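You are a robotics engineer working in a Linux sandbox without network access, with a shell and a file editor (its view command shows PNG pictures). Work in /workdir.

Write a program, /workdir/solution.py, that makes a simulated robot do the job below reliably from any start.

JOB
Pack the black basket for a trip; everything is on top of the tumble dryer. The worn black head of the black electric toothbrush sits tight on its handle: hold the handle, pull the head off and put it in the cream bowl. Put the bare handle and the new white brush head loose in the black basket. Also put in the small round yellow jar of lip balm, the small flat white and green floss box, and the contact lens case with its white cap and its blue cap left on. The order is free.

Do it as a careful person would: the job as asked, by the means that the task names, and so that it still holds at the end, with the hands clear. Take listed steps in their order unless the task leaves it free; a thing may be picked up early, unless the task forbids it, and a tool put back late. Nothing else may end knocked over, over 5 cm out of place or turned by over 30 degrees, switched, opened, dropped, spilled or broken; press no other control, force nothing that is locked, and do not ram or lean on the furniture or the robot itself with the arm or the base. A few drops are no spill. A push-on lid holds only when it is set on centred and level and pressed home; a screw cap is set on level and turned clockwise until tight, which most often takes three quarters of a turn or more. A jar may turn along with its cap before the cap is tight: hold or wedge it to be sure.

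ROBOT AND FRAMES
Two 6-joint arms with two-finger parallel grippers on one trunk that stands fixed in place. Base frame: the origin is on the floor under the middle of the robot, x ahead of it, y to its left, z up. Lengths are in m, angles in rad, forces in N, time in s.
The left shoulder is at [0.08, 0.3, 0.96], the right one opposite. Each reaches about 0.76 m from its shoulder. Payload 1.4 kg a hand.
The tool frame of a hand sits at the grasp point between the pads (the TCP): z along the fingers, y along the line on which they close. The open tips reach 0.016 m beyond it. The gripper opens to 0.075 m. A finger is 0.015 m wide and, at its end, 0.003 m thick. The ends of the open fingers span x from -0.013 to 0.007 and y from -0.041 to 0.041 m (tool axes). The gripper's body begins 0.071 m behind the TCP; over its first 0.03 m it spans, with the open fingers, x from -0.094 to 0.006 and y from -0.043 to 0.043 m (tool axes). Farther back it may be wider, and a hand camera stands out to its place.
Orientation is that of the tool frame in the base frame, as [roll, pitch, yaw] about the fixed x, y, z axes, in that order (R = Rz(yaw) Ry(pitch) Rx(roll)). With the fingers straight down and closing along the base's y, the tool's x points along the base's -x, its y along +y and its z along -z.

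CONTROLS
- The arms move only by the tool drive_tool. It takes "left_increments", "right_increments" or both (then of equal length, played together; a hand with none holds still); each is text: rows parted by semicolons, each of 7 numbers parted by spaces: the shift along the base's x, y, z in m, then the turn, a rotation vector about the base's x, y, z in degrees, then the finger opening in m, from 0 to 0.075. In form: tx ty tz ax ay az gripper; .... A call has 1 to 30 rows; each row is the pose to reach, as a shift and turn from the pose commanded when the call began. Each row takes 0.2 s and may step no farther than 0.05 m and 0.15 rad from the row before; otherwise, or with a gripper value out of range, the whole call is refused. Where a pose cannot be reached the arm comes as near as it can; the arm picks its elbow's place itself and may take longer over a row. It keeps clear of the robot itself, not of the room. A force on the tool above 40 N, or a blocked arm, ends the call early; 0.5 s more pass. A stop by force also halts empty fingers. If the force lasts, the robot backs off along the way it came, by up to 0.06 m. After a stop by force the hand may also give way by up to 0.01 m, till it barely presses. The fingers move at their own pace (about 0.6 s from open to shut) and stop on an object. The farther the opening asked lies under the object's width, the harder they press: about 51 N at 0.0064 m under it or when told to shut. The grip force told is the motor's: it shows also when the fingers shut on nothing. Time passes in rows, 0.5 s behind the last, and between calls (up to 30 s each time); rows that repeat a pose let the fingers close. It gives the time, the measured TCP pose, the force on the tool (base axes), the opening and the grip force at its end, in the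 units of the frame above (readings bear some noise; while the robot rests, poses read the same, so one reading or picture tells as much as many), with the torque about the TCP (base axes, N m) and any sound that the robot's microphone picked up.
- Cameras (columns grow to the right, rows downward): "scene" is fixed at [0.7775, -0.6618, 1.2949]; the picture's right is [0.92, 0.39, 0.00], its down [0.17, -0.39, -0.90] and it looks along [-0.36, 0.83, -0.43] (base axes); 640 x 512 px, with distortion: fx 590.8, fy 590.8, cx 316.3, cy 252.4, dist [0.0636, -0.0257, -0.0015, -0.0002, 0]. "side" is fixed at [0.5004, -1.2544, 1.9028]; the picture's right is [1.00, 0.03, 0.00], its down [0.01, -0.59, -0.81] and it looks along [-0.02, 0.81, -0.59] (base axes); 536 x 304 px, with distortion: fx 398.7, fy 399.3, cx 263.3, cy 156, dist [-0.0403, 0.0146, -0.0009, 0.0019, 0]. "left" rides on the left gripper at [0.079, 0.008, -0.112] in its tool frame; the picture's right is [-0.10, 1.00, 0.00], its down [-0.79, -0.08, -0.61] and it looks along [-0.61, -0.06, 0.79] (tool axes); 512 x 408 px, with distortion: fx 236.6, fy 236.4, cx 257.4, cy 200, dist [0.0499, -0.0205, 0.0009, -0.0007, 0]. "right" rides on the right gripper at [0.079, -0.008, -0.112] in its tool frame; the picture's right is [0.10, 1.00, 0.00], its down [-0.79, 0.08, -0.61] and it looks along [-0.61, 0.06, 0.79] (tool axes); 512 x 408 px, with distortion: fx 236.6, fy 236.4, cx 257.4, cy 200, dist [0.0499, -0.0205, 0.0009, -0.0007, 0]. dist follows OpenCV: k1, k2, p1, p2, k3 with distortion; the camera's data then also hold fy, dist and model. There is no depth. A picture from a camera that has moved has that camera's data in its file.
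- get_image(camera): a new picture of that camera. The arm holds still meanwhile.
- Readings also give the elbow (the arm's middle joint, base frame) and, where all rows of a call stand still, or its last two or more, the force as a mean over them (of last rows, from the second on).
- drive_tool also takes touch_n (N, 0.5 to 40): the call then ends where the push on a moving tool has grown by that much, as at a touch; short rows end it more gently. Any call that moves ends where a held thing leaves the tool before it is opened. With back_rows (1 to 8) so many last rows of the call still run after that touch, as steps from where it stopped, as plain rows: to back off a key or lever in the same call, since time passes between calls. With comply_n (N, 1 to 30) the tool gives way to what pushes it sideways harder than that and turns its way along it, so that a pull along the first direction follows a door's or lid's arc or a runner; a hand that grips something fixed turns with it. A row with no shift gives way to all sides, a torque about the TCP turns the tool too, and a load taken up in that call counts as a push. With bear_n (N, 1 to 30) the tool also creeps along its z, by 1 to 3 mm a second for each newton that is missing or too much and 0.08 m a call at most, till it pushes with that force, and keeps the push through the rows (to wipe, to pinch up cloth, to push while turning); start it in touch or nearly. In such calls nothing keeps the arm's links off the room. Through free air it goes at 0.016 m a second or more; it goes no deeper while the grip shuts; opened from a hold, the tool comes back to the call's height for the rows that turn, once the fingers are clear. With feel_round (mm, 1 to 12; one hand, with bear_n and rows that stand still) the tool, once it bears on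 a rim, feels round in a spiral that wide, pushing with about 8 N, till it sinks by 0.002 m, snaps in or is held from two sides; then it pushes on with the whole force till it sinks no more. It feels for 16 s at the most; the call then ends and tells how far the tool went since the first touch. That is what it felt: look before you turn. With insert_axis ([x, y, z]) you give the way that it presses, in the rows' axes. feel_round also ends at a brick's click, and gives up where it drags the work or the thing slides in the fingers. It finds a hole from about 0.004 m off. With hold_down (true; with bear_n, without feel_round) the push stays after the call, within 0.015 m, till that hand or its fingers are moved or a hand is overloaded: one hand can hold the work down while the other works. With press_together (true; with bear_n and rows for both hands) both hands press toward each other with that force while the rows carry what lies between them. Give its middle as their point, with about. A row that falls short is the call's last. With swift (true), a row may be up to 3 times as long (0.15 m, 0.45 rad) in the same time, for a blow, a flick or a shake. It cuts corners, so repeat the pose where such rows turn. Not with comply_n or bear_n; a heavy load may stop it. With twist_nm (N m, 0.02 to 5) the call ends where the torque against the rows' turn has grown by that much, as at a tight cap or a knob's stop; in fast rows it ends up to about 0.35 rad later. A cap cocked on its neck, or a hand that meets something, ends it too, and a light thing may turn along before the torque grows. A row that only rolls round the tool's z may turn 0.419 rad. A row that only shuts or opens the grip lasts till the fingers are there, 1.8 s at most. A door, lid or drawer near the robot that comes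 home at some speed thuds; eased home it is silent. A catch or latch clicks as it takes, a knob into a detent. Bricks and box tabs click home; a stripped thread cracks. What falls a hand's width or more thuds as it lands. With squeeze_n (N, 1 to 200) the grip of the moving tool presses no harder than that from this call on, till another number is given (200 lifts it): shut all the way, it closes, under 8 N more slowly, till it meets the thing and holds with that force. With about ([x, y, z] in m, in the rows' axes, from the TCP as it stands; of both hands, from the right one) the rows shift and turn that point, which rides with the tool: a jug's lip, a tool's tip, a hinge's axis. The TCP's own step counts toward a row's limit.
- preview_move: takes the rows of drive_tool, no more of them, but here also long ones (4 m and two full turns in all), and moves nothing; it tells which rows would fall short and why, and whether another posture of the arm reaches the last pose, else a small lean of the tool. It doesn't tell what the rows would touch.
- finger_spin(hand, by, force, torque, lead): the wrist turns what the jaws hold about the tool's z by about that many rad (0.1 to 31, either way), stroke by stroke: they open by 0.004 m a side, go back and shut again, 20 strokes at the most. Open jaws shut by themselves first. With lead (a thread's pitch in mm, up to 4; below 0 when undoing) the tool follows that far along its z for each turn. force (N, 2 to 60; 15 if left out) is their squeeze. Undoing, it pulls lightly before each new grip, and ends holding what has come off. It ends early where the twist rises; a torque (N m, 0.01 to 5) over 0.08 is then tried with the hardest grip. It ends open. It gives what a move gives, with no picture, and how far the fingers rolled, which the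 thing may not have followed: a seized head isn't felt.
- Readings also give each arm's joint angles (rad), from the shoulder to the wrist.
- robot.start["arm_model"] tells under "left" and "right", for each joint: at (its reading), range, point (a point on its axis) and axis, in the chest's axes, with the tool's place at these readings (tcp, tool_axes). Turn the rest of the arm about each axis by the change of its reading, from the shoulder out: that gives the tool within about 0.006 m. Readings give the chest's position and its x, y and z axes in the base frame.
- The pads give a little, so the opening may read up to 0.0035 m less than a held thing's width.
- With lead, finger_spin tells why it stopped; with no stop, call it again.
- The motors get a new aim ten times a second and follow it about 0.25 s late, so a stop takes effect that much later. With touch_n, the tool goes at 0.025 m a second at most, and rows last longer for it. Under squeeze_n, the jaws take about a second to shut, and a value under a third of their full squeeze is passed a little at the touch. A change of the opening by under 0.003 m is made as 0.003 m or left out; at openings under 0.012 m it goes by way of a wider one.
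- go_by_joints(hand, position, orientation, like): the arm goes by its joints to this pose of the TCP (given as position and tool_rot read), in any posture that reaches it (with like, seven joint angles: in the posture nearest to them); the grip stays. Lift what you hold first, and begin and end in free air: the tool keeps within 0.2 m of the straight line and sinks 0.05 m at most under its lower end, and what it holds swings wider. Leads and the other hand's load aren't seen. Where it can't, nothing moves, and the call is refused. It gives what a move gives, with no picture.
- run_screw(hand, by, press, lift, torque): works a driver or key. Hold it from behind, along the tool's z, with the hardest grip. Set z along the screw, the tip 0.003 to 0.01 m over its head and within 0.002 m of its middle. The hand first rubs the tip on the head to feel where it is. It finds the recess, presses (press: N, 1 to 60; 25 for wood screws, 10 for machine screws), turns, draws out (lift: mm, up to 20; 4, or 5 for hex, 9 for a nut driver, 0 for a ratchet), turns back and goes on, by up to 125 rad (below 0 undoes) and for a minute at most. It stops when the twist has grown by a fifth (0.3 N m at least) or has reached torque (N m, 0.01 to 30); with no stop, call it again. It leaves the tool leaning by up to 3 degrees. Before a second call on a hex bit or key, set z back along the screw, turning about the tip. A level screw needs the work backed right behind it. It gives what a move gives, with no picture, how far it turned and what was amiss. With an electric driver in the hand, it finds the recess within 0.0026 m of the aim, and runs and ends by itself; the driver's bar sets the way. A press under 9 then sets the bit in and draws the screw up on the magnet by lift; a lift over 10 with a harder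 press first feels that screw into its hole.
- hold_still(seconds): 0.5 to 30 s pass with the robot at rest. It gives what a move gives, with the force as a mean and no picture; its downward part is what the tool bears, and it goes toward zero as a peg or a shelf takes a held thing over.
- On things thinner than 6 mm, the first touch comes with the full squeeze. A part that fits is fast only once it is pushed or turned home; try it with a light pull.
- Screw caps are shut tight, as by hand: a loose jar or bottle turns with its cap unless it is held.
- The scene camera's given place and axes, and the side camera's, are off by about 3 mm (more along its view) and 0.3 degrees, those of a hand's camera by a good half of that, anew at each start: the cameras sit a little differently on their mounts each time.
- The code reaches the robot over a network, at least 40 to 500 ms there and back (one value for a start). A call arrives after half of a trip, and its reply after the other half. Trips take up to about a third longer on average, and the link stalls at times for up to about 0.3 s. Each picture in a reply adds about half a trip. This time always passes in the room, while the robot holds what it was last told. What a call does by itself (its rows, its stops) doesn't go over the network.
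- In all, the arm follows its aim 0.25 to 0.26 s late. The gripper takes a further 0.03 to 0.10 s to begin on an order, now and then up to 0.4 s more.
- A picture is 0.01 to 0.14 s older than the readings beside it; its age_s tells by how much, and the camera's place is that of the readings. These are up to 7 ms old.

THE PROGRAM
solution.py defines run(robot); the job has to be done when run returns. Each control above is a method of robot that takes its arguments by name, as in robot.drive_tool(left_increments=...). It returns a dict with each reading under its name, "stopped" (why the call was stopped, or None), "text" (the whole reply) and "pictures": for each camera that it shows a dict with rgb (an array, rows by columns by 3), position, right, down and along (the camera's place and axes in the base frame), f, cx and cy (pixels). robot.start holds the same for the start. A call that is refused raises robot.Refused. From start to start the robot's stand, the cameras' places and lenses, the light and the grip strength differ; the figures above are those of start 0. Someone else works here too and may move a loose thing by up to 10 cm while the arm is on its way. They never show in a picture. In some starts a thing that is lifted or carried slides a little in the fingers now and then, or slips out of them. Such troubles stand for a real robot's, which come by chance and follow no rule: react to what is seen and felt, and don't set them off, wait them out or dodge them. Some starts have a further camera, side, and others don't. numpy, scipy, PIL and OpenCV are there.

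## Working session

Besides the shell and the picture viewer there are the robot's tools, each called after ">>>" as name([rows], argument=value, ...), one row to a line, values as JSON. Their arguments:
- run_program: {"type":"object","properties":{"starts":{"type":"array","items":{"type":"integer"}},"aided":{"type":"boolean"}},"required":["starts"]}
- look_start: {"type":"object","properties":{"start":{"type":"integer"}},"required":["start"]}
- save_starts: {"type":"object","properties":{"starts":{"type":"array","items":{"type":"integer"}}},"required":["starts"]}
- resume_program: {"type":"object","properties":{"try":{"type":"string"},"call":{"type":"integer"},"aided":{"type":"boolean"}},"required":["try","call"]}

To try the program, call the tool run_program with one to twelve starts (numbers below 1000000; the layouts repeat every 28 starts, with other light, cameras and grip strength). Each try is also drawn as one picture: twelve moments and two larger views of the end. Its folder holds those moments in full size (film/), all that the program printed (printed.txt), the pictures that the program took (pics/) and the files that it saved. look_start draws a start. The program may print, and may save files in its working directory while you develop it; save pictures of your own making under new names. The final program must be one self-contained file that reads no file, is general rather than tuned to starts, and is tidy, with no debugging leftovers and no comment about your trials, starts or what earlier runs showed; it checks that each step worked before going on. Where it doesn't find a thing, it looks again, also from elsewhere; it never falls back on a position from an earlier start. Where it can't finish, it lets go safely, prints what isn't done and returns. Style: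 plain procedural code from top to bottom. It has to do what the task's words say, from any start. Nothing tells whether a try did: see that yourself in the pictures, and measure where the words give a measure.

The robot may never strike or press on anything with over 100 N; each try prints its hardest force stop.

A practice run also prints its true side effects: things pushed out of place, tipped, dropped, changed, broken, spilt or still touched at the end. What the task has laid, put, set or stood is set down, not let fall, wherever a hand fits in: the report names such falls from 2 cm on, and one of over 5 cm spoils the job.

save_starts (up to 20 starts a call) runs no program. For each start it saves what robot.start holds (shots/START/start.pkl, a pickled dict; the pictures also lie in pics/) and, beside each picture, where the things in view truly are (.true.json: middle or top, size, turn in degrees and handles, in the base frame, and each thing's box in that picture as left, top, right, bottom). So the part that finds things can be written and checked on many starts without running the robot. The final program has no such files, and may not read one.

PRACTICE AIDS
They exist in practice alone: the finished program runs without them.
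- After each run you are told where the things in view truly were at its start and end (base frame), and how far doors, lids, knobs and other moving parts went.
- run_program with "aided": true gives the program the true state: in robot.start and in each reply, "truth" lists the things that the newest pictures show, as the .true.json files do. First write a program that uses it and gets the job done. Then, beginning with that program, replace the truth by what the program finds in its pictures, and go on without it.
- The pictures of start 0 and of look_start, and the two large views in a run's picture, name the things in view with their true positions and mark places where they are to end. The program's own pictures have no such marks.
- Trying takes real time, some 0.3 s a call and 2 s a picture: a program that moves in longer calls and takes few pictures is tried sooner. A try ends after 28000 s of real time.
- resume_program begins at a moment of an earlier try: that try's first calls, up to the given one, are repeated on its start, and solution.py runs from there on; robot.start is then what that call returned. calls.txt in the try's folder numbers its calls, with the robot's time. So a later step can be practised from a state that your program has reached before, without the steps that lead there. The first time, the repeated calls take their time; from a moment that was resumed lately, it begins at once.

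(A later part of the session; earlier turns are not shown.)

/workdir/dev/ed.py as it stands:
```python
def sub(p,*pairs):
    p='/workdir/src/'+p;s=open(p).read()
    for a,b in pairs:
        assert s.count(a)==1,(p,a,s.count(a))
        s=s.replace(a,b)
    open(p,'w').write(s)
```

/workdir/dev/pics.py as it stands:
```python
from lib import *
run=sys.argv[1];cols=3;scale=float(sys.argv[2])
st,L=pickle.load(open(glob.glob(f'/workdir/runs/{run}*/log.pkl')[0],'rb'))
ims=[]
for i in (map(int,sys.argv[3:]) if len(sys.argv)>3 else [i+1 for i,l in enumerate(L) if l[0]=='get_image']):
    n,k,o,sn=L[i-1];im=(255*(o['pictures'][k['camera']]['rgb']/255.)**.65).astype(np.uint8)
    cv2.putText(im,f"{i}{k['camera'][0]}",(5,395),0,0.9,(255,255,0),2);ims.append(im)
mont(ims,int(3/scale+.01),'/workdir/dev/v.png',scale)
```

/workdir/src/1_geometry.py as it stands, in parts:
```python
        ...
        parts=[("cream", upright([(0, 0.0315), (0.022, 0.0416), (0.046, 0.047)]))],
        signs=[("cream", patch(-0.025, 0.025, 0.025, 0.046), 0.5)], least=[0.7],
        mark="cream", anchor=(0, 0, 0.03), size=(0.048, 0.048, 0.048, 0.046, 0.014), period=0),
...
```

View /workdir/dev/v.png

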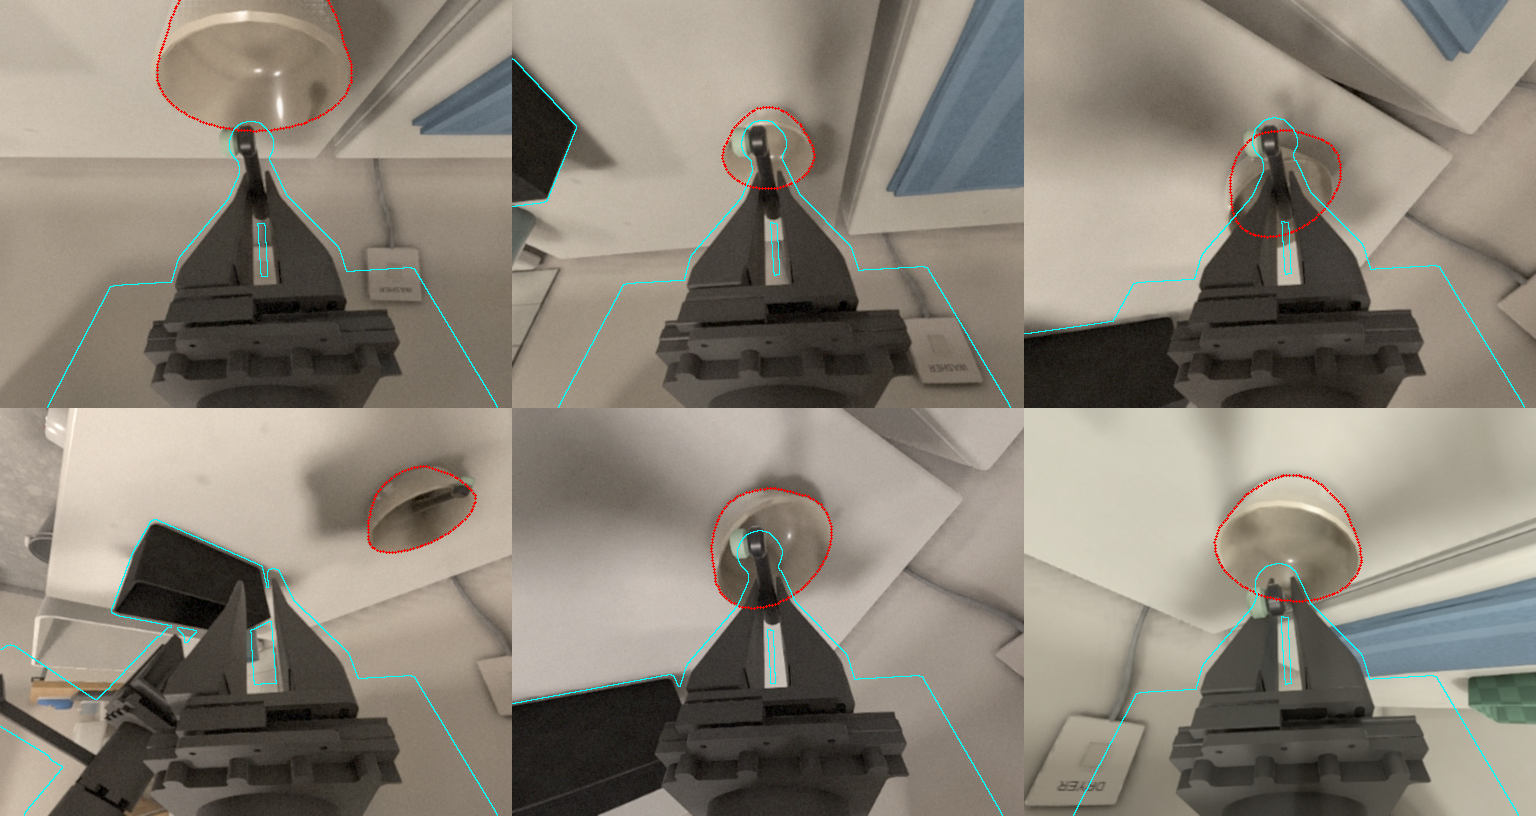

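```bash
cd /workdir/dev && python - <<'E'
from ed import sub
sub('1_geometry.py',('''0.046), 0.5)], least=[0.7],''','''0.046), 0.5)], least=[0.8],'''))
E
cd /workdir && python dev/build.py && cat dev/ev.sh && df -h /workdir /tmp | cat
```

```text
1714 lines
#!/bin/bash
grep -E "STOP|LOST|Error|NOVESSEL|STILL|placed False|click|thud|SHORT|DROP" /workdir/runs/$1*/log.txt | cut -c15-190 | sed 's/\/log.txt//; s/_start/s/'
Filesystem      Size  Used Avail Use% Mounted on
/dev/vda        252G  7.3G   74G   9% /
/dev/vda        252G  7.3G   74G   9% /
```

>>> run_program(starts=[73,72,74,75,76,77,78,79,80,81], aided=true)

```text
start 73: the program ran to its end; ended at 356 s after 222 calls; force stops 0; side effects: none; picture: runs/028_start73/film.png
truly, at the start (base frame, m): electric toothbrush middle [0.506, 0.17, 0.866], turned -90.0 degrees; black brush basket top [0.48, 0.03, 0.853], turned 0.0 degrees; lip balm jar middle [0.54, -0.08, 0.863], turned -90.0 degrees; sealed floss box middle [0.47, 0.27, 0.858], turned -90.0 degrees; contact lens case middle [0.45, -0.09, 0.856], turned 0.0 degrees; new brush head middle [0.519, -0.181, 0.856], turned 0.0 degrees; tumble dryer water tank middle [0.378, 0.258, 0.768], slid to 0.0 (shut 0.0, open 0.2); worn brush head middle [0.389, 0.17, 0.865], turned -90.0 degrees; tumble dryer start button middle [0.304, -0.185, 0.76], slid to -0.0 (shut 0.0, open 0.002); lather bowl middle [0.6, 0.27, 0.873], turned -90.0 degrees; washing machine start button middle [0.324, 0.445, 0.76], slid to -0.0 (shut 0.0, open 0.002); white lens case cap middle [0.434, -0.09, 0.86], turned 0.0 degrees; blue lens case cap middle [0.466, -0.09, 0.86], turned 0.0 degrees; tumble dryer program dial middle [0.296, 0.075, 0.776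], turned to 0.0 degrees (shut 0.0, open 315.0); black brush basket middle [0.48, 0.03, 0.895], turned 0.0 degrees; blue hand towel middle [0.581, 0.535, 0.858], its own corners [[0.428, 0.434, 0.855], [0.728, 0.434, 0.854], [0.729, 0.442, 0.863], [0.431, 0.443, 0.864]], 58% lying open
truly, at the end (base frame, m): electric toothbrush middle [0.49, 0.027, 0.884], turned 72.0 degrees; black brush basket top [0.48, 0.028, 0.853], turned -1.0 degrees; lip balm jar middle [0.539, 0.046, 0.867], turned -75.0 degrees; sealed floss box middle [0.444, 0.018, 0.862], turned -179.0 degrees; new brush head middle [0.458, 0.05, 0.869], turned 45.0 degrees; tumble dryer water tank middle [0.378, 0.258, 0.768], slid to 0.0 (shut 0.0, open 0.2); worn brush head middle [0.594, 0.277, 0.883], turned 44.0 degrees; tumble dryer start button middle [0.304, -0.185, 0.76], slid to -0.0 (shut 0.0, open 0.002); lather bowl middle [0.6, 0.27, 0.873], turned -90.0 degrees; blue hand towel middle [0.581, 0.535, 0.858], its own corners [[0.428, 0.434, 0.855], [0.728, 0.434, 0.854], [0.729, 0.442, 0.863], [0.431, 0.443, 0.864]], 58% lying open; tumble dryer program dial middle [0.296, 0.075, 0.776], turned to 0.0 degrees (shut 0.0, open 315.0); blue lens case cap middle [0.492, 0.049, 0.864], turned 84.0 degrees; tumble dryer power button middle [0.304, -0.08, 0.76], slid to -0.0 (shut 0.0, open 0.002); black brush basket middle [0.48, 0.028, 0.895], turned -1.0 degrees; white lens case cap middle [0.489, 0.017, 0.864], turned 84.0 degrees; washing machine program dial middle [0.316, 0.705, 0.776], turned to 0.0 degrees (shut 0.0, open 315.0)
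truly, parts that move: tumble dryer water tank slides from 0 (shut) to 200 (open) mm: 0 at the start, 0 to 0 on the way, 0 at the end; tumble dryer start button slides from 0 (shut) to 2 (open) mm: -0 at the start, -0 to -0 on the way, -0 at the end; washing machine start button slides from 0 (shut) to 2 (open) mm: -0 at the start, -0 to -0 on the way, -0 at the end; tumble dryer program dial turns from 0 (shut) to 315 (open) degrees: 0 at the start, 0 to 0 on the way, 0 at the end; tumble dryer power button slides from 0 (shut) to 2 (open) mm: -0 at the start, -0 to -0 on the way, -0 at the end; washing machine program dial turns from 0 (shut) to 315 (open) degrees: 0 at the start, 0 to 0 on the way, 0 at the end; toothbrush power button slides from 0 (shut) to 3 (open) mm: -0 at the start, -0 to -0 on the way, -0 at the end; tumble dryer door turns from 0 (shut) to 130 (open) degrees: 0 at the start, 0 to 0 on the way, 0 at the end

start 72: the program ran to its end; ended at 368 s after 219 calls; force stops 0; side effects: none; picture: runs/028_start72/film.png
truly, at the start (base frame, m): electric toothbrush middle [0.506, 0.22, 0.866], turned -90.0 degrees; black brush basket top [0.48, 0.08, 0.853], turned 0.0 degrees; lip balm jar middle [0.54, -0.03, 0.863], turned -90.0 degrees; sealed floss box middle [0.47, 0.32, 0.858], turned -90.0 degrees; contact lens case middle [0.45, -0.04, 0.856], turned 0.0 degrees; new brush head middle [0.519, -0.131, 0.856], turned 0.0 degrees; worn brush head middle [0.389, 0.22, 0.865], turned -90.0 degrees; tumble dryer water tank middle [0.378, 0.308, 0.768], slid to 0.0 (shut 0.0, open 0.2); lather bowl middle [0.6, 0.32, 0.873], turned -90.0 degrees; tumble dryer program dial middle [0.296, 0.125, 0.776], turned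 to 0.0 degrees (shut 0.0, open 315.0); black brush basket middle [0.48, 0.08, 0.895], turned 0.0 degrees; washing machine start button middle [0.324, 0.495, 0.76], slid to -0.0 (shut 0.0, open 0.002); white lens case cap middle [0.434, -0.04, 0.86], turned 0.0 degrees; blue lens case cap middle [0.466, -0.04, 0.86], turned 0.0 degrees; blue hand towel middle [0.581, 0.585, 0.858], its own corners [[0.428, 0.484, 0.855], [0.728, 0.484, 0.854], [0.729, 0.492, 0.863], [0.431, 0.493, 0.864]], 58% lying open; tooth mug middle [0.7, -0.1, 0.898], turned -90.0 degrees
truly, at the end (base frame, m): electric toothbrush middle [0.482, 0.074, 0.884], turned 77.0 degrees; black brush basket top [0.48, 0.08, 0.853], turned 0.0 degrees; lip balm jar middle [0.534, 0.093, 0.867], turned -76.0 degrees; sealed floss box middle [0.442, 0.07, 0.862], turned -175.0 degrees; new brush head middle [0.441, 0.105, 0.86], turned 6.0 degrees; tumble dryer water tank middle [0.378, 0.308, 0.768], slid to 0.0 (shut 0.0, open 0.2); lather bowl middle [0.6, 0.32, 0.873], turned -90.0 degrees; worn brush head middle [0.609, 0.327, 0.883], turned 130.0 degrees; tumble dryer start button middle [0.304, -0.135, 0.76], slid to -0.0 (shut 0.0, open 0.002); tumble dryer program dial middle [0.296, 0.125, 0.776], turned to 0.0 degrees (shut 0.0, open 315.0); black brush basket middle [0.48, 0.08, 0.895], turned 0.0 degrees; blue lens case cap middle [0.496, 0.098, 0.864], turned 80.0 degrees; white lens case cap middle [0.491, 0.067, 0.864], turned 80.0 degrees; blue hand towel middle [0.581, 0.585, 0.858], its own corners [[0.428, 0.484, 0.855], [0.728, 0.484, 0.854], [0.729, 0.492, 0.863], [0.431, 0.493, 0.864]], 58% lying open
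truly, parts that move: tumble dryer water tank slides from 0 (shut) to 200 (open) mm: 0 at the start, 0 to 0 on the way, 0 at the end; tumble dryer program dial turns from 0 (shut) to 315 (open) degrees: 0 at the start, 0 to 0 on the way, 0 at the end; washing machine start button slides from 0 (shut) to 2 (open) mm: -0 at the start, -0 to -0 on the way, -0 at the end; tumble dryer power button slides from 0 (shut) to 2 (open) mm: -0 at the start, -0 to -0 on the way, -0 at the end; toothbrush power button slides from 0 (shut) to 3 (open) mm: -0 at the start, -0 to -0 on the way, -0 at the end; tumble dryer door turns from 0 (shut) to 130 (open) degrees: 0 at the start, 0 to 0 on the way, 0 at the end; washing machine program dial turns from 0 (shut) to 315 (open) degrees: 0 at the start, 0 to 0 on the way, 0 at the end; tumble dryer start button slides from 0 (shut) to 2 (open) mm: -0 at the start, -0 to -0 on the way, -0 at the end

start 74: the program ran to its end; ended at 348 s after 220 calls; force stops 0; side effects: none; picture: runs/028_start74/film.png
truly, at the start (base frame, m): electric toothbrush middle [0.556, 0.12, 0.866], turned -90.0 degrees; black brush basket top [0.53, -0.02, 0.853], turned 0.0 degrees; lip balm jar middle [0.59, -0.13, 0.863], turned -90.0 degrees; sealed floss box middle [0.52, 0.22, 0.858], turned -90.0 degrees; contact lens case middle [0.5, -0.14, 0.856], turned 0.0 degrees; new brush head middle [0.569, -0.231, 0.856], turned 0.0 degrees; tumble dryer start button middle [0.354, -0.235, 0.76], slid to -0.0 (shut 0.0, open 0.002); tumble dryer water tank middle [0.428, 0.208, 0.768], slid to 0.0 (shut 0.0, open 0.2); washing machine start button middle [0.374, 0.395, 0.76], slid to -0.0 (shut 0.0, open 0.002);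 white lens case cap middle [0.484, -0.14, 0.86], turned 0.0 degrees; worn brush head middle [0.439, 0.12, 0.865], turned -90.0 degrees; blue lens case cap middle [0.516, -0.14, 0.86], turned 0.0 degrees; tumble dryer power button middle [0.354, -0.13, 0.76], slid to -0.0 (shut 0.0, open 0.002); washing machine power button middle [0.374, 0.5, 0.76], slid to -0.0 (shut 0.0, open 0.002); lather bowl middle [0.65, 0.22, 0.873], turned -90.0 degrees; tumble dryer program dial middle [0.346, 0.025, 0.776], turned to 0.0 degrees (shut 0.0, open 315.0)
truly, at the end (base frame, m): electric toothbrush middle [0.54, -0.029, 0.886], turned 65.0 degrees; black brush basket top [0.53, -0.02, 0.853], turned 0.0 degrees; lip balm jar middle [0.587, -0.004, 0.867], turned -76.0 degrees; sealed floss box middle [0.505, -0.023, 0.862], turned -180.0 degrees; new brush head middle [0.512, -0.007, 0.877], turned -74.0 degrees; washing machine start button middle [0.374, 0.395, 0.76], slid to -0.0 (shut 0.0, open 0.002); tumble dryer start button middle [0.354, -0.235, 0.76], slid to -0.0 (shut 0.0, open 0.002); tumble dryer water tank middle [0.428, 0.208, 0.768], slid to 0.0 (shut 0.0, open 0.2); tumble dryer power button middle [0.354, -0.13, 0.76], slid to -0.0 (shut 0.0, open 0.002); blue hand towel middle [0.631, 0.485, 0.858], its own corners [[0.478, 0.384, 0.855], [0.778, 0.384, 0.854], [0.779, 0.392, 0.863], [0.481, 0.393, 0.864]], 58% lying open; worn brush head middle [0.647, 0.221, 0.888], turned -61.0 degrees; lather bowl middle [0.648, 0.22, 0.873], turned -92.0 degrees; tumble dryer program dial middle [0.346, 0.025, 0.776], turned to 0.0 degrees (shut 0.0, open 315.0); black brush basket middle [0.53, -0.02, 0.895], turned 0.0 degrees; white lens case cap middle [0.545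, -0.032, 0.866], turned 89.0 degrees; blue lens case cap middle [0.546, 0.0, 0.866], turned 89.0 degrees
truly, parts that move: tumble dryer start button slides from 0 (shut) to 2 (open) mm: -0 at the start, -0 to -0 on the way, -0 at the end; tumble dryer water tank slides from 0 (shut) to 200 (open) mm: 0 at the start, 0 to 0 on the way, 0 at the end; washing machine start button slides from 0 (shut) to 2 (open) mm: -0 at the start, -0 to -0 on the way, -0 at the end; tumble dryer power button slides from 0 (shut) to 2 (open) mm: -0 at the start, -0 to -0 on the way, -0 at the end; washing machine power button slides from 0 (shut) to 2 (open) mm: -0 at the start, -0 to -0 on the way, -0 at the end; tumble dryer program dial turns from 0 (shut) to 315 (open) degrees: 0 at the start, 0 to 0 on the way, 0 at the end; toothbrush power button slides from 0 (shut) to 3 (open) mm: -0 at the start, -0 to -0 on the way, -0 at the end; tumble dryer door turns from 0 (shut) to 130 (open) degrees: 0 at the start, 0 to 0 on the way, 0 at the end

start 75: the program ran to its end; ended at 322 s after 222 calls; force stops 0; side effects: none; picture: runs/028_start75/film.png
truly, at the start (base frame, m): electric toothbrush middle [0.506, 0.22, 0.866], turned -90.0 degrees; black brush basket top [0.48, 0.08, 0.853], turned 0.0 degrees; lip balm jar middle [0.54, -0.03, 0.863], turned -90.0 degrees; sealed floss box middle [0.47, 0.32, 0.858], turned -90.0 degrees; contact lens case middle [0.45, -0.04, 0.856], turned 0.0 degrees; new brush head middle [0.519, -0.131, 0.856], turned 0.0 degrees; worn brush head middle [0.389, 0.22, 0.865], turned -90.0 degrees; tumble dryer water tank middle [0.378, 0.308, 0.768], slid to 0.0 (shut 0.0, open 0.2); lather bowl middle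 [0.6, 0.32, 0.873], turned -90.0 degrees; tumble dryer start button middle [0.304, -0.135, 0.76], slid to -0.0 (shut 0.0, open 0.002); tumble dryer program dial middle [0.296, 0.125, 0.776], turned to 0.0 degrees (shut 0.0, open 315.0); black brush basket middle [0.48, 0.08, 0.895], turned 0.0 degrees; washing machine start button middle [0.324, 0.495, 0.76], slid to -0.0 (shut 0.0, open 0.002); white lens case cap middle [0.434, -0.04, 0.86], turned 0.0 degrees; blue lens case cap middle [0.466, -0.04, 0.86], turned 0.0 degrees; tumble dryer power button middle [0.304, -0.03, 0.76], slid to -0.0 (shut 0.0, open 0.002)
truly, at the end (base frame, m): electric toothbrush middle [0.478, 0.093, 0.89], turned -121.0 degrees; lip balm jar middle [0.529, 0.098, 0.867], turned -77.0 degrees; sealed floss box middle [0.445, 0.072, 0.862], turned -178.0 degrees; new brush head middle [0.457, 0.111, 0.87], turned -104.0 degrees; tumble dryer water tank middle [0.378, 0.308, 0.768], slid to 0.0 (shut 0.0, open 0.2); washing machine start button middle [0.324, 0.495, 0.76], slid to -0.0 (shut 0.0, open 0.002); worn brush head middle [0.594, 0.316, 0.881], turned 56.0 degrees; lather bowl middle [0.6, 0.32, 0.873], turned -90.0 degrees; tumble dryer start button middle [0.304, -0.135, 0.76], slid to -0.0 (shut 0.0, open 0.002); black brush basket middle [0.48, 0.08, 0.895], turned 0.0 degrees; blue lens case cap middle [0.496, 0.096, 0.864], turned 86.0 degrees; white lens case cap middle [0.494, 0.064, 0.864], turned 86.0 degrees; blue hand towel middle [0.581, 0.585, 0.858], its own corners [[0.428, 0.484, 0.855], [0.728, 0.484, 0.854], [0.729, 0.492, 0.863], [0.431, 0.493, 0.864]], 58% lying open; tumble dryer power button middle [0.304, -0.03, 0.76], slid to -0.0 (shut 0.0, open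 0.002)
truly, parts that move: tumble dryer water tank slides from 0 (shut) to 200 (open) mm: 0 at the start, 0 to 0 on the way, 0 at the end; tumble dryer start button slides from 0 (shut) to 2 (open) mm: -0 at the start, -0 to -0 on the way, -0 at the end; tumble dryer program dial turns from 0 (shut) to 315 (open) degrees: 0 at the start, 0 to 0 on the way, 0 at the end; washing machine start button slides from 0 (shut) to 2 (open) mm: -0 at the start, -0 to -0 on the way, -0 at the end; tumble dryer power button slides from 0 (shut) to 2 (open) mm: -0 at the start, -0 to -0 on the way, -0 at the end; toothbrush power button slides from 0 (shut) to 3 (open) mm: -0 at the start, -0 to -0 on the way, -0 at the end

start 76: the program ran to its end; ended at 315 s after 222 calls; force stops 0; side effects: none; picture: runs/028_start76/film.png
truly, at the start (base frame, m): electric toothbrush middle [0.506, 0.17, 0.866], turned -90.0 degrees; black brush basket top [0.48, 0.03, 0.853], turned 0.0 degrees; lip balm jar middle [0.54, -0.08, 0.863], turned -90.0 degrees; sealed floss box middle [0.47, 0.27, 0.858], turned -90.0 degrees; contact lens case middle [0.45, -0.09, 0.856], turned 0.0 degrees; new brush head middle [0.519, -0.181, 0.856], turned 0.0 degrees; tumble dryer water tank middle [0.378, 0.258, 0.768], slid to 0.0 (shut 0.0, open 0.2); worn brush head middle [0.389, 0.17, 0.865], turned -90.0 degrees; washing machine start button middle [0.324, 0.445, 0.76], slid to -0.0 (shut 0.0, open 0.002); lather bowl middle [0.6, 0.27, 0.873], turned -90.0 degrees; white lens case cap middle [0.434, -0.09, 0.86], turned 0.0 degrees; blue lens case cap middle [0.466, -0.09, 0.86], turned 0.0 degrees; tumble dryer program dial middle [0.296, 0.075, 0.776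], turned to 0.0 degrees (shut 0.0, open 315.0); black brush basket middle [0.48, 0.03, 0.895], turned 0.0 degrees; blue hand towel middle [0.581, 0.535, 0.858], its own corners [[0.428, 0.434, 0.855], [0.728, 0.434, 0.854], [0.729, 0.442, 0.863], [0.431, 0.443, 0.864]], 58% lying open; tooth mug middle [0.7, -0.15, 0.898], turned -90.0 degrees
truly, at the end (base frame, m): electric toothbrush middle [0.489, 0.019, 0.884], turned -95.0 degrees; black brush basket top [0.48, 0.03, 0.853], turned 0.0 degrees; lip balm jar middle [0.526, 0.046, 0.867], turned -78.0 degrees; sealed floss box middle [0.444, 0.022, 0.862], turned -179.0 degrees; new brush head middle [0.456, 0.06, 0.871], turned -100.0 degrees; tumble dryer water tank middle [0.378, 0.258, 0.768], slid to 0.0 (shut 0.0, open 0.2); tumble dryer start button middle [0.304, -0.185, 0.76], slid to -0.0 (shut 0.0, open 0.002); worn brush head middle [0.601, 0.264, 0.883], turned 104.0 degrees; lather bowl middle [0.601, 0.27, 0.873], turned -91.0 degrees; blue hand towel middle [0.581, 0.535, 0.858], its own corners [[0.428, 0.434, 0.855], [0.728, 0.434, 0.854], [0.729, 0.442, 0.863], [0.431, 0.443, 0.864]], 58% lying open; tumble dryer power button middle [0.304, -0.08, 0.76], slid to -0.0 (shut 0.0, open 0.002); tumble dryer program dial middle [0.296, 0.075, 0.776], turned to 0.0 degrees (shut 0.0, open 315.0); blue lens case cap middle [0.491, 0.05, 0.864], turned 87.0 degrees; black brush basket middle [0.48, 0.03, 0.895], turned 0.0 degrees; white lens case cap middle [0.489, 0.018, 0.864], turned 87.0 degrees; tooth mug middle [0.7, -0.15, 0.898], turned -90.0 degrees
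truly, parts that move: tumble dryer water tank slides from 0 (shut) to 200 (open) mm: 0 at the start, 0 to 0 on the way, 0 at the end; washing machine start button slides from 0 (shut) to 2 (open) mm: -0 at the start, -0 to -0 on the way, -0 at the end; tumble dryer program dial turns from 0 (shut) to 315 (open) degrees: 0 at the start, 0 to 0 on the way, 0 at the end; washing machine program dial turns from 0 (shut) to 315 (open) degrees: 0 at the start, 0 to 0 on the way, 0 at the end; toothbrush power button slides from 0 (shut) to 3 (open) mm: 0.7 at the start, -0 to 0.7 on the way, -0 at the end; tumble dryer door turns from 0 (shut) to 130 (open) degrees: 0 at the start, 0 to 0 on the way, 0 at the end; tumble dryer start button slides from 0 (shut) to 2 (open) mm: -0 at the start, -0 to -0 on the way, -0 at the end; tumble dryer power button slides from 0 (shut) to 2 (open) mm: -0 at the start, -0 to -0 on the way, -0 at the end

start 77: the program ran to its end; ended at 363 s after 254 calls; force stops 0; side effects: none; picture: runs/028_start77/film.png
truly, at the start (base frame, m): electric toothbrush middle [0.556, 0.12, 0.866], turned -90.0 degrees; black brush basket top [0.53, -0.02, 0.853], turned 0.0 degrees; lip balm jar middle [0.59, -0.13, 0.863], turned -90.0 degrees; sealed floss box middle [0.52, 0.22, 0.858], turned -90.0 degrees; contact lens case middle [0.5, -0.14, 0.856], turned 0.0 degrees; new brush head middle [0.569, -0.231, 0.856], turned 0.0 degrees; tumble dryer start button middle [0.354, -0.235, 0.76], slid to -0.0 (shut 0.0, open 0.002); tumble dryer water tank middle [0.428, 0.208, 0.768], slid to 0.0 (shut 0.0, open 0.2); washing machine start button middle [0.374, 0.395, 0.76], slid to -0.0 (shut 0.0, open 0.002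); worn brush head middle [0.439, 0.12, 0.865], turned -90.0 degrees; white lens case cap middle [0.484, -0.14, 0.86], turned 0.0 degrees; blue lens case cap middle [0.516, -0.14, 0.86], turned 0.0 degrees; tumble dryer power button middle [0.354, -0.13, 0.76], slid to -0.0 (shut 0.0, open 0.002); washing machine power button middle [0.374, 0.5, 0.76], slid to -0.0 (shut 0.0, open 0.002); lather bowl middle [0.65, 0.22, 0.873], turned -90.0 degrees; tumble dryer program dial middle [0.346, 0.025, 0.776], turned to 0.0 degrees (shut 0.0, open 315.0)
truly, at the end (base frame, m): electric toothbrush middle [0.54, -0.033, 0.883], turned 37.0 degrees; lip balm jar middle [0.575, -0.002, 0.867], turned -68.0 degrees; sealed floss box middle [0.512, -0.024, 0.862], turned -176.0 degrees; contact lens case middle [0.538, -0.117, 0.86], turned 81.0 degrees; new brush head middle [0.505, -0.006, 0.876], turned -89.0 degrees; tumble dryer start button middle [0.354, -0.235, 0.76], slid to -0.0 (shut 0.0, open 0.002); tumble dryer power button middle [0.354, -0.13, 0.76], slid to -0.0 (shut 0.0, open 0.002); white lens case cap middle [0.536, -0.133, 0.855], turned 81.0 degrees; worn brush head middle [0.659, 0.241, 0.882], turned 147.0 degrees; blue hand towel middle [0.631, 0.485, 0.858], its own corners [[0.478, 0.384, 0.855], [0.778, 0.384, 0.854], [0.779, 0.392, 0.863], [0.481, 0.393, 0.864]], 58% lying open; lather bowl middle [0.65, 0.22, 0.873], turned -90.0 degrees; blue lens case cap middle [0.541, -0.101, 0.855], turned 81.0 degrees; tumble dryer program dial middle [0.346, 0.025, 0.776], turned to 0.0 degrees (shut 0.0, open 315.0); black brush basket middle [0.531, -0.02, 0.895], turned 0.0 degrees
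truly, parts that move: tumble dryer start button slides from 0 (shut) to 2 (open) mm: -0 at the start, -0 to -0 on the way, -0 at the end; tumble dryer water tank slides from 0 (shut) to 200 (open) mm: 0 at the start, 0 to 0 on the way, 0 at the end; washing machine start button slides from 0 (shut) to 2 (open) mm: -0 at the start, -0 to -0 on the way, -0 at the end; tumble dryer power button slides from 0 (shut) to 2 (open) mm: -0 at the start, -0 to -0 on the way, -0 at the end; washing machine power button slides from 0 (shut) to 2 (open) mm: -0 at the start, -0 to -0 on the way, -0 at the end; tumble dryer program dial turns from 0 (shut) to 315 (open) degrees: 0 at the start, 0 to 0 on the way, 0 at the end; washing machine program dial turns from 0 (shut) to 315 (open) degrees: 0 at the start, 0 to 0 on the way, 0 at the end; toothbrush power button slides from 0 (shut) to 3 (open) mm: -0 at the start, -0 to -0 on the way, -0 at the end
Not done: the lens case is not known to be in the basket.

start 78: the program ran to its end; ended at 349 s after 221 calls; force stops 0; side effects: none; picture: runs/028_start78/film.png
truly, at the start (base frame, m): electric toothbrush middle [0.506, 0.22, 0.866], turned -90.0 degrees; black brush basket top [0.48, 0.08, 0.853], turned 0.0 degrees; lip balm jar middle [0.54, -0.03, 0.863], turned -90.0 degrees; sealed floss box middle [0.47, 0.32, 0.858], turned -90.0 degrees; contact lens case middle [0.45, -0.04, 0.856], turned 0.0 degrees; new brush head middle [0.519, -0.131, 0.856], turned 0.0 degrees; worn brush head middle [0.389, 0.22, 0.865], turned -90.0 degrees; tumble dryer water tank middle [0.378, 0.308, 0.768], slid to 0.0 (shut 0.0, open 0.2); lather bowl middle [0.6, 0.32, 0.873], turned -90.0 degrees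; tumble dryer program dial middle [0.296, 0.125, 0.776], turned to 0.0 degrees (shut 0.0, open 315.0); tumble dryer start button middle [0.304, -0.135, 0.76], slid to -0.0 (shut 0.0, open 0.002); black brush basket middle [0.48, 0.08, 0.895], turned 0.0 degrees; washing machine start button middle [0.324, 0.495, 0.76], slid to -0.0 (shut 0.0, open 0.002); white lens case cap middle [0.434, -0.04, 0.86], turned 0.0 degrees; blue lens case cap middle [0.466, -0.04, 0.86], turned 0.0 degrees; blue hand towel middle [0.581, 0.585, 0.858], its own corners [[0.428, 0.484, 0.855], [0.728, 0.484, 0.854], [0.729, 0.492, 0.863], [0.431, 0.493, 0.864]], 58% lying open
truly, at the end (base frame, m): electric toothbrush middle [0.473, 0.09, 0.893], turned -140.0 degrees; lip balm jar middle [0.531, 0.089, 0.867], turned -75.0 degrees; sealed floss box middle [0.441, 0.068, 0.862], turned -179.0 degrees; new brush head middle [0.456, 0.096, 0.869], turned 19.0 degrees; tumble dryer water tank middle [0.378, 0.308, 0.768], slid to 0.0 (shut 0.0, open 0.2); worn brush head middle [0.597, 0.312, 0.881], turned 28.0 degrees; lather bowl middle [0.6, 0.32, 0.873], turned -90.0 degrees; blue lens case cap middle [0.494, 0.102, 0.864], turned 86.0 degrees; black brush basket middle [0.48, 0.08, 0.895], turned 0.0 degrees; tumble dryer start button middle [0.304, -0.135, 0.76], slid to -0.0 (shut 0.0, open 0.002); white lens case cap middle [0.492, 0.07, 0.864], turned 86.0 degrees; blue hand towel middle [0.581, 0.585, 0.858], its own corners [[0.428, 0.484, 0.855], [0.728, 0.484, 0.854], [0.729, 0.492, 0.863], [0.431, 0.493, 0.864]], 58% lying open
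truly, parts that move: tumble dryer water tank slides from 0 (shut) to 200 (open) mm: 0 at the start, 0 to 0 on the way, 0 at the end; tumble dryer program dial turns from 0 (shut) to 315 (open) degrees: 0 at the start, 0 to 0 on the way, 0 at the end; tumble dryer start button slides from 0 (shut) to 2 (open) mm: -0 at the start, -0 to -0 on the way, -0 at the end; washing machine start button slides from 0 (shut) to 2 (open) mm: -0 at the start, -0 to -0 on the way, -0 at the end; tumble dryer power button slides from 0 (shut) to 2 (open) mm: -0 at the start, -0 to -0 on the way, -0 at the end; toothbrush power button slides from 0 (shut) to 3 (open) mm: -0 at the start, -0 to -0 on the way, -0 at the end

start 79: the program ran to its end; ended at 365 s after 221 calls; force stops 0; side effects: none; picture: runs/028_start79/film.png
truly, at the start (base frame, m): electric toothbrush middle [0.506, 0.17, 0.866], turned -90.0 degrees; black brush basket top [0.48, 0.03, 0.853], turned 0.0 degrees; lip balm jar middle [0.54, -0.08, 0.863], turned -90.0 degrees; sealed floss box middle [0.47, 0.27, 0.858], turned -90.0 degrees; contact lens case middle [0.45, -0.09, 0.856], turned 0.0 degrees; new brush head middle [0.519, -0.181, 0.856], turned 0.0 degrees; tumble dryer water tank middle [0.378, 0.258, 0.768], slid to 0.0 (shut 0.0, open 0.2); worn brush head middle [0.389, 0.17, 0.865], turned -90.0 degrees; lather bowl middle [0.6, 0.27, 0.873], turned -90.0 degrees; white lens case cap middle [0.434, -0.09, 0.86], turned 0.0 degrees; blue lens case cap middle [0.466, -0.09, 0.86], turned 0.0 degrees; tumble dryer program dial middle [0.296, 0.075, 0.776], turned to 0.0 degrees (shut 0.0, open 315.0); black brush basket middle [0.48, 0.03, 0.895], turned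 0.0 degrees; blue hand towel middle [0.581, 0.535, 0.858], its own corners [[0.428, 0.434, 0.855], [0.728, 0.434, 0.854], [0.729, 0.442, 0.863], [0.431, 0.443, 0.864]], 58% lying open; tooth mug middle [0.7, -0.15, 0.898], turned -90.0 degrees; washing machine program dial middle [0.316, 0.705, 0.776], turned to 0.0 degrees (shut 0.0, open 315.0)
truly, at the end (base frame, m): electric toothbrush middle [0.484, 0.019, 0.884], turned -99.0 degrees; black brush basket top [0.48, 0.03, 0.853], turned 0.0 degrees; lip balm jar middle [0.522, 0.046, 0.867], turned -87.0 degrees; sealed floss box middle [0.445, 0.018, 0.862], turned -176.0 degrees; new brush head middle [0.451, 0.061, 0.861], turned -89.0 degrees; tumble dryer water tank middle [0.378, 0.258, 0.768], slid to 0.0 (shut 0.0, open 0.2); tumble dryer start button middle [0.304, -0.185, 0.76], slid to -0.0 (shut 0.0, open 0.002); lather bowl middle [0.6, 0.27, 0.873], turned -90.0 degrees; worn brush head middle [0.611, 0.276, 0.883], turned 119.0 degrees; blue hand towel middle [0.581, 0.535, 0.858], its own corners [[0.428, 0.434, 0.855], [0.728, 0.434, 0.854], [0.729, 0.442, 0.863], [0.431, 0.443, 0.864]], 58% lying open; tumble dryer power button middle [0.304, -0.08, 0.76], slid to -0.0 (shut 0.0, open 0.002); tumble dryer program dial middle [0.296, 0.075, 0.776], turned to 0.0 degrees (shut 0.0, open 315.0); blue lens case cap middle [0.485, 0.041, 0.864], turned 88.0 degrees; black brush basket middle [0.48, 0.03, 0.895], turned 0.0 degrees; toothbrush power button middle [0.516, 0.027, 0.89], slid to -0.0 (shut 0.0, open 0.003); washing machine program dial middle [0.316, 0.705, 0.776], turned to 0.0 degrees (shut 0.0, open 315.0)
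truly, parts that move: tumble dryer water tank slides from 0 (shut) to 200 (open) mm: 0 at the start, 0 to 0 on the way, 0 at the end; tumble dryer program dial turns from 0 (shut) to 315 (open) degrees: 0 at the start, 0 to 0 on the way, 0 at the end; washing machine program dial turns from 0 (shut) to 315 (open) degrees: 0 at the start, 0 to 0 on the way, 0 at the end; tumble dryer power button slides from 0 (shut) to 2 (open) mm: -0 at the start, -0 to -0 on the way, -0 at the end; toothbrush power button slides from 0 (shut) to 3 (open) mm: -0 at the start, -0 to -0 on the way, -0 at the end; tumble dryer door turns from 0 (shut) to 130 (open) degrees: 0 at the start, 0 to 0 on the way, 0 at the end; tumble dryer start button slides from 0 (shut) to 2 (open) mm: -0 at the start, -0 to -0 on the way, -0 at the end

start 80: the program ran to its end; ended at 316 s after 220 calls; force stops 0; side effects: none; picture: runs/028_start80/film.png
truly, at the start (base frame, m): electric toothbrush middle [0.556, 0.12, 0.866], turned -90.0 degrees; black brush basket top [0.53, -0.02, 0.853], turned 0.0 degrees; lip balm jar middle [0.59, -0.13, 0.863], turned -90.0 degrees; sealed floss box middle [0.52, 0.22, 0.858], turned -90.0 degrees; contact lens case middle [0.5, -0.14, 0.856], turned 0.0 degrees; new brush head middle [0.569, -0.231, 0.856], turned 0.0 degrees; tumble dryer start button middle [0.354, -0.235, 0.76], slid to -0.0 (shut 0.0, open 0.002); tumble dryer water tank middle [0.428, 0.208, 0.768], slid to 0.0 (shut 0.0, open 0.2); washing machine start button middle [0.374, 0.395, 0.76], slid to -0.0 (shut 0.0, open 0.002); white lens case cap middle [0.484, -0.14, 0.86], turned 0.0 degrees; worn brush head middle [0.439, 0.12, 0.865], turned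 -90.0 degrees; blue lens case cap middle [0.516, -0.14, 0.86], turned 0.0 degrees; tumble dryer power button middle [0.354, -0.13, 0.76], slid to -0.0 (shut 0.0, open 0.002); washing machine power button middle [0.374, 0.5, 0.76], slid to -0.0 (shut 0.0, open 0.002); lather bowl middle [0.65, 0.22, 0.873], turned -90.0 degrees; blue hand towel middle [0.631, 0.485, 0.858], its own corners [[0.478, 0.384, 0.855], [0.778, 0.384, 0.854], [0.779, 0.392, 0.863], [0.481, 0.393, 0.864]], 58% lying open
truly, at the end (base frame, m): electric toothbrush middle [0.521, -0.033, 0.884], turned 79.0 degrees; black brush basket top [0.529, -0.021, 0.853], turned 1.0 degrees; lip balm jar middle [0.579, -0.008, 0.867], turned -68.0 degrees; sealed floss box middle [0.501, -0.02, 0.862], turned 179.0 degrees; new brush head middle [0.487, 0.011, 0.86], turned 90.0 degrees; tumble dryer start button middle [0.354, -0.235, 0.76], slid to -0.0 (shut 0.0, open 0.002); tumble dryer power button middle [0.354, -0.13, 0.76], slid to -0.0 (shut 0.0, open 0.002); blue hand towel middle [0.631, 0.485, 0.858], its own corners [[0.478, 0.384, 0.855], [0.778, 0.384, 0.854], [0.779, 0.392, 0.863], [0.481, 0.393, 0.864]], 58% lying open; worn brush head middle [0.648, 0.224, 0.882], turned -8.0 degrees; lather bowl middle [0.651, 0.218, 0.873], turned -90.0 degrees; black brush basket middle [0.529, -0.021, 0.895], turned 1.0 degrees; white lens case cap middle [0.537, -0.033, 0.864], turned 81.0 degrees; blue lens case cap middle [0.542, -0.002, 0.864], turned 81.0 degrees
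truly, parts that move: tumble dryer start button slides from 0 (shut) to 2 (open) mm: -0 at the start, -0 to -0 on the way, -0 at the end; tumble dryer water tank slides from 0 (shut) to 200 (open) mm: 0 at the start, 0 to 0 on the way, 0 at the end; washing machine start button slides from 0 (shut) to 2 (open) mm: -0 at the start, -0 to -0 on the way, -0 at the end; tumble dryer power button slides from 0 (shut) to 2 (open) mm: -0 at the start, -0 to -0 on the way, -0 at the end; washing machine power button slides from 0 (shut) to 2 (open) mm: -0 at the start, -0 to -0 on the way, -0 at the end; tumble dryer program dial turns from 0 (shut) to 315 (open) degrees: 0 at the start, 0 to 0 on the way, 0 at the end; toothbrush power button slides from 0 (shut) to 3 (open) mm: 0.7 at the start, -0 to 0.7 on the way, -0 at the end; washing machine program dial turns from 0 (shut) to 315 (open) degrees: 0 at the start, 0 to 0 on the way, 0 at the end

start 81: the program ran to its end; ended at 339 s after 220 calls; force stops 0; side effects: none; picture: runs/028_start81/film.png
truly, at the start (base frame, m): electric toothbrush middle [0.506, 0.22, 0.866], turned -90.0 degrees; black brush basket top [0.48, 0.08, 0.853], turned 0.0 degrees; lip balm jar middle [0.54, -0.03, 0.863], turned -90.0 degrees; sealed floss box middle [0.47, 0.32, 0.858], turned -90.0 degrees; contact lens case middle [0.45, -0.04, 0.856], turned 0.0 degrees; new brush head middle [0.519, -0.131, 0.856], turned 0.0 degrees; worn brush head middle [0.389, 0.22, 0.865], turned -90.0 degrees; tumble dryer water tank middle [0.378, 0.308, 0.768], slid to 0.0 (shut 0.0, open 0.2); lather bowl middle [0.6, 0.32, 0.873], turned -90.0 degrees; tumble dryer program dial middle [0.296, 0.125,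 0.776], turned to 0.0 degrees (shut 0.0, open 315.0); black brush basket middle [0.48, 0.08, 0.895], turned 0.0 degrees; washing machine start button middle [0.324, 0.495, 0.76], slid to -0.0 (shut 0.0, open 0.002); white lens case cap middle [0.434, -0.04, 0.86], turned 0.0 degrees; blue lens case cap middle [0.466, -0.04, 0.86], turned 0.0 degrees; blue hand towel middle [0.581, 0.585, 0.858], its own corners [[0.428, 0.484, 0.855], [0.728, 0.484, 0.854], [0.729, 0.492, 0.863], [0.431, 0.493, 0.864]], 58% lying open; tooth mug middle [0.7, -0.1, 0.898], turned -90.0 degrees
truly, at the end (base frame, m): electric toothbrush middle [0.469, 0.093, 0.889], turned 110.0 degrees; black brush basket top [0.48, 0.08, 0.853], turned 0.0 degrees; lip balm jar middle [0.534, 0.088, 0.867], turned -75.0 degrees; sealed floss box middle [0.443, 0.073, 0.862], turned -180.0 degrees; new brush head middle [0.454, 0.107, 0.87], turned -74.0 degrees; tumble dryer water tank middle [0.378, 0.308, 0.768], slid to 0.0 (shut 0.0, open 0.2); worn brush head middle [0.595, 0.325, 0.881], turned -7.0 degrees; lather bowl middle [0.6, 0.32, 0.873], turned -90.0 degrees; tumble dryer start button middle [0.304, -0.135, 0.76], slid to -0.0 (shut 0.0, open 0.002); tumble dryer program dial middle [0.296, 0.125, 0.776], turned to 0.0 degrees (shut 0.0, open 315.0); blue lens case cap middle [0.494, 0.102, 0.864], turned 86.0 degrees; black brush basket middle [0.48, 0.08, 0.895], turned 0.0 degrees; white lens case cap middle [0.492, 0.07, 0.864], turned 86.0 degrees; blue hand towel middle [0.581, 0.585, 0.858], its own corners [[0.428, 0.484, 0.855], [0.728, 0.484, 0.854], [0.729, 0.492, 0.863], [0.431, 0.493, 0.864]], 58% lying open
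truly, parts that move: tumble dryer water tank slides from 0 (shut) to 200 (open) mm: 0 at the start, 0 to 0 on the way, 0 at the end; tumble dryer program dial turns from 0 (shut) to 315 (open) degrees: 0 at the start, 0 to 0 on the way, 0 at the end; washing machine start button slides from 0 (shut) to 2 (open) mm: -0 at the start, -0 to -0 on the way, -0 at the end; tumble dryer power button slides from 0 (shut) to 2 (open) mm: -0 at the start, -0 to -0 on the way, -0 at the end; toothbrush power button slides from 0 (shut) to 3 (open) mm: -0 at the start, -0 to -0 on the way, -0 at the end; tumble dryer start button slides from 0 (shut) to 2 (open) mm: -0 at the start, -0 to -0 on the way, -0 at the end
```

```bash
cd /workdir && bash dev/ev.sh 028; grep -n "" runs/028_start77/log.txt | sed -n '/pick lens/,/pick new head/p' | cut -c1-230 | head -70
```

```text
028s77:[74 t104] STOP row 9 (right hand): the held thing left the tool; the commanded 
028s77:[75 t109] LOST lens case <0.505,-0.140,0.991|2,16,8>
028s77:[141 t203] STOP row 7 (left hand): the held thing left the tool; the commanded p
028s77:[141 t203] HEARD heard: click, click
028s77:[142 t206] LOST toothbrush <0.461,0.191,0.932|-9,25,-16>
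028s80:[31 t50] placed False <-0.019,0.007,0.037|-89,20,13> miss [-0.002,0.0032,-0.0083] [0.2, 0.2, 4.6] 0.0210
46:[65 t91] pick lens case -0.0174 -inf
47:[65 t91] grasp lens case right <0.507,-0.132,0.871|-2,15,8>
48:[65 t91] travel right 21 margin 0.0030 top 0.9982
49:[67 t96] look right  |baske 8,8,1 |lens  9,4,1
50:[70 t100] down True 0.0004 miss [0.0005,0.0011,-0.0004] [-1.0, -0.7, 4.9] press 0.0117
51:[72 t101] peek right  |baske 8,8,1 |bowl 5,5
52:[73 t104] gap 0.0267 18.3
53:[73 t104] plan lens case right [0.017,0.0011,0.0059] [55.,25.,-15.,23.] 0.0166
54:[73 t104] travel right 23 margin 0.0001 top 0.9899
55:[74 t104] STOP row 9 (right hand): the held thing left the tool; the commanded 
56:[75 t109] LOST lens case <0.505,-0.140,0.991|2,16,8>
57:[75 t109] travel right 8 margin 0.0100 top 0.9948
58:[77 t111] look right  |baske 8,8,1 |new h 11,9,-11
59:[77 t111] travel right 10 margin 0.0100 top 1.04
60:[79 t114] look right  |baske 9,9,1
61:[79 t114] travel right 8 margin 0.0100 top 1.042
62:[81 t116] look right  |baske 9,10,1 |mug 17,16 |new h 13,13,-10
63:[81 t116] travel right 10 margin 0.0100 top 1.011
64:[83 t119] look right  |baske 9,10,1 |mug 22,14 |new h 15,10,-11
65:[83 t119] travel right 10 margin 0.0100 top 1.04
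66:[85 t122] look right  |baske 10,10,1
67:[85 t122] travel right 11 margin 0.0100 top 1.042
68:[87 t125] look right  |baske 11,11,1
69:[87 t125] travel right 11 margin 0.0100 top 1.004
70:[89 t128] look right  |baske 10,11,1 |mug 27,14 |bowl 6,14 |new h 17,12,-11
71:[89 t128] travel right 12 margin 0.0100 top 1.02
72:[91 t132] look right  |baske 11,10,1
73:[91 t132] travel right 14 margin 0.0100 top 1.02
74:[92 t135] travel left 7 margin 0.0100 top 1.04
75:[94 t137] look left  |baske 10,10,1 |bowl 6,18
76:[94 t137] travel left 8 margin 0.0100 top 1.037
77:[96 t140] look left  |baske 10,11,1 |bowl 5,18 |tooth 5,13,2
78:[96 t140] travel left 10 margin 0.0100 top 1.008
79:[98 t143] look left  |baske 10,11,2 |bowl 12,20 |tooth 7,13,2
80:[98 t143] travel left 10 margin 0.0100 top 1.04
81:[100 t146] look left  |baske 10,11,2 |bowl 4,18 |tooth 6,12,2
82:[100 t146] travel left 11 margin 0.0100 top 1.038
83:[102 t149] look left  |baske 9,12,2 |bowl 1,20 |tooth 5,15,2
84:[102 t149] travel left 11 margin 0.0100 top 1.002
85:[104 t152] look left  |baske 9,12,2 |bowl 5,19 |tooth 6,14,2
86:[104 t152] travel left 12 margin 0.0100 top 1.02
87:[106 t155] look left  |baske 8,12,2 |bowl -2,15
88:[106 t155] pick new head -0.0030 -inf
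```

```bash
cd /workdir/dev && python pics.py 028_start77 1 77 79 81 83 85 91; grep -n "" ../runs/028_start77/log.txt | sed -n '/pick toothbrush/,/pull plan/p' | cut -c1-230 | head -50; cat t19.py; cat drops3.py
```

```text
102:[131 t189] pick toothbrush -0.0082 -inf
103:[131 t189] travel right 19 margin 0.0030 top 1.02
104:[132 t194] grasp toothbrush left <0.516,0.137,0.867|1,34,-0>
105:[132 t194] travel left 15 margin 0.0059 top 1.017
106:[134 t197] look left  |baske 9,13,2 |mug 24,14 |bowl 5,23 |tooth 5,16,2
107:[137 t201] down True -0.0018 miss [0.0004,0.0008,0.0018] [-5.9, 1.8, 1.5] press 0.0011
108:[139 t202] peek left  |baske 9,13,2 |bowl 5,23
109:[140 t203] gap 0.0273 51.2
110:[140 t203] handover plan [0.4432,0.2316,0.1393] [-22.,-36.]
111:[140 t203] travel left 12 margin 0.0030 top 1.006
112:[141 t203] STOP row 7 (left hand): the held thing left the tool; the commanded p
113:[141 t203] HEARD heard: click, click
114:[142 t206] LOST toothbrush <0.461,0.191,0.932|-9,25,-16>
115:[142 t206] travel left 8 margin 0.0100 top 0.9947
116:[144 t209] look left  |baske 9,13,2 |bowl 2,18 |tooth 3,15,2
117:[144 t209] pick toothbrush -0.0082 -inf
118:[144 t209] grasp toothbrush left <0.490,0.153,0.867|-5,34,-0>
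119:[144 t209] travel left 10 margin 0.0093 top 0.9958
120:[146 t212] look left  |baske 9,13,2 |bowl -2,21 |tooth 5,15,2
121:[149 t216] down True -0.0019 miss [-0.0004,0.0006,0.0019] [-6.7, 0.7, 0.9] press 0.0039
122:[151 t216] peek left  |baske 9,13,2 |bowl -2,21
123:[152 t218] gap 0.0273 50.5
124:[152 t218] handover plan [0.4684,0.2296,0.1549] [-20.,-33.]
125:[152 t218] travel left 11 margin 0.0030 top 1.021
126:[153 t221] travel right 29 margin 0.0030 top 1.017
127:[159 t235] peek right  |baske 9,13,2 |bowl -2,21 ||held tooth 2,19,-1 y-0 t33/87 foot0.982
128:[160 t236] handover gap 0.0267
129:[162 t239] travel left 11 margin 0.0030 top 1.065
130:[163 t242] pull plan [0.4152,0.1515] [-103.,30.,32.,-8.] 0.0000
from data import *
np.set_printoptions(suppress=True,linewidth=170,precision=2)
ims=[]
name,key=sys.argv[1],sys.argv[2]
for run in sys.argv[3:]:
  for f in sorted(glob.glob(f'/workdir/runs/{run}*/log.pkl')):
    st,L=pickle.load(open(f,'rb'));S.begin(types.SimpleNamespace(start=st));cnt=0
    looks={int(l.split()[0][1:]) for l in open(f.replace('.pkl','.txt')) if '] look' in l}
    for i,(n,k,o,sn) in enumerate(L):
        if i+1 not in looks or n!='get_image': continue
        t=[t for t in o['truth'] if t['name']==key and 'centre' in t]
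        if not t or t[0]['tilt']<60 or name not in sn['resting']: continue
        S.state.update(sn);h=k['camera'];v=S.make_view(h,o['pictures'][h]);S.sight_basket(v)
        P=S.on_top(*t[0]['centre'][:2],np.radians(t[0]['yaw']))
        if S.in_sight(v,name,P)<.6: continue
        S.state['trace']=[];E=S.spot(v,name);tr=sorted(S.state['trace'],key=lambda t:-t[-1])[:1]
        cnt+=1
        if cnt>8: break
        print(f.split('/')[-2],i+1,E is not None,t[0]['centre'],t[0]['yaw'],t[0]['tilt'],*[x for t in tr for x in t[1:]])
        im=crop(v,name,P,190,draw=S.on_top(*tr[0][1]) if tr else False);im=(255*(im/255.)**.7).astype(np.uint8);cv2.putText(im,f.split('/')[-2][-2:]+f':{i+1} {E is not None}',(2,14),0,.5,(0,0,255),1);ims.append(im)
mont(ims,8,'/workdir/dev/v.png')


_follow = follow
_drops = {}
def follow(hand, path, step=ROW_STEP, **options):
    if hand in state["held"]:
        name = state["held"][hand][0]
        rng = np.random.default_rng(int(state["reading"]["time"] * 1000))
        path = np.array(path)
        high = np.nonzero(lowest(path, load_points(hand)) > rng.uniform(0.04, 0.09))[0]
        if _drops.get(name, 0) < 2 and len(high) and lowest(tool_pose(hand), load_points(hand)) < 0.03:
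            _drops[name] = _drops.get(name, 0) + 1
            k = min(high[0] + rng.integers(0, 3), len(path) - 1)
            _follow(hand, path[:k + 1], step)
            log("DROP", name, tool_pose(hand))
            set_gap(hand, finger_gap(hand) + 0.012)
            set_gap(hand, 0)
            return False
    return _follow(hand, path, step, **options)
def take_apart():
    return False
_pick = pick
def pick(name):
    hand = _pick(name)
    t = truth(_NAMES[name][0])
    log("PICKED", name, hand, t and (t['centre'], t['tilt']))
    return hand
```

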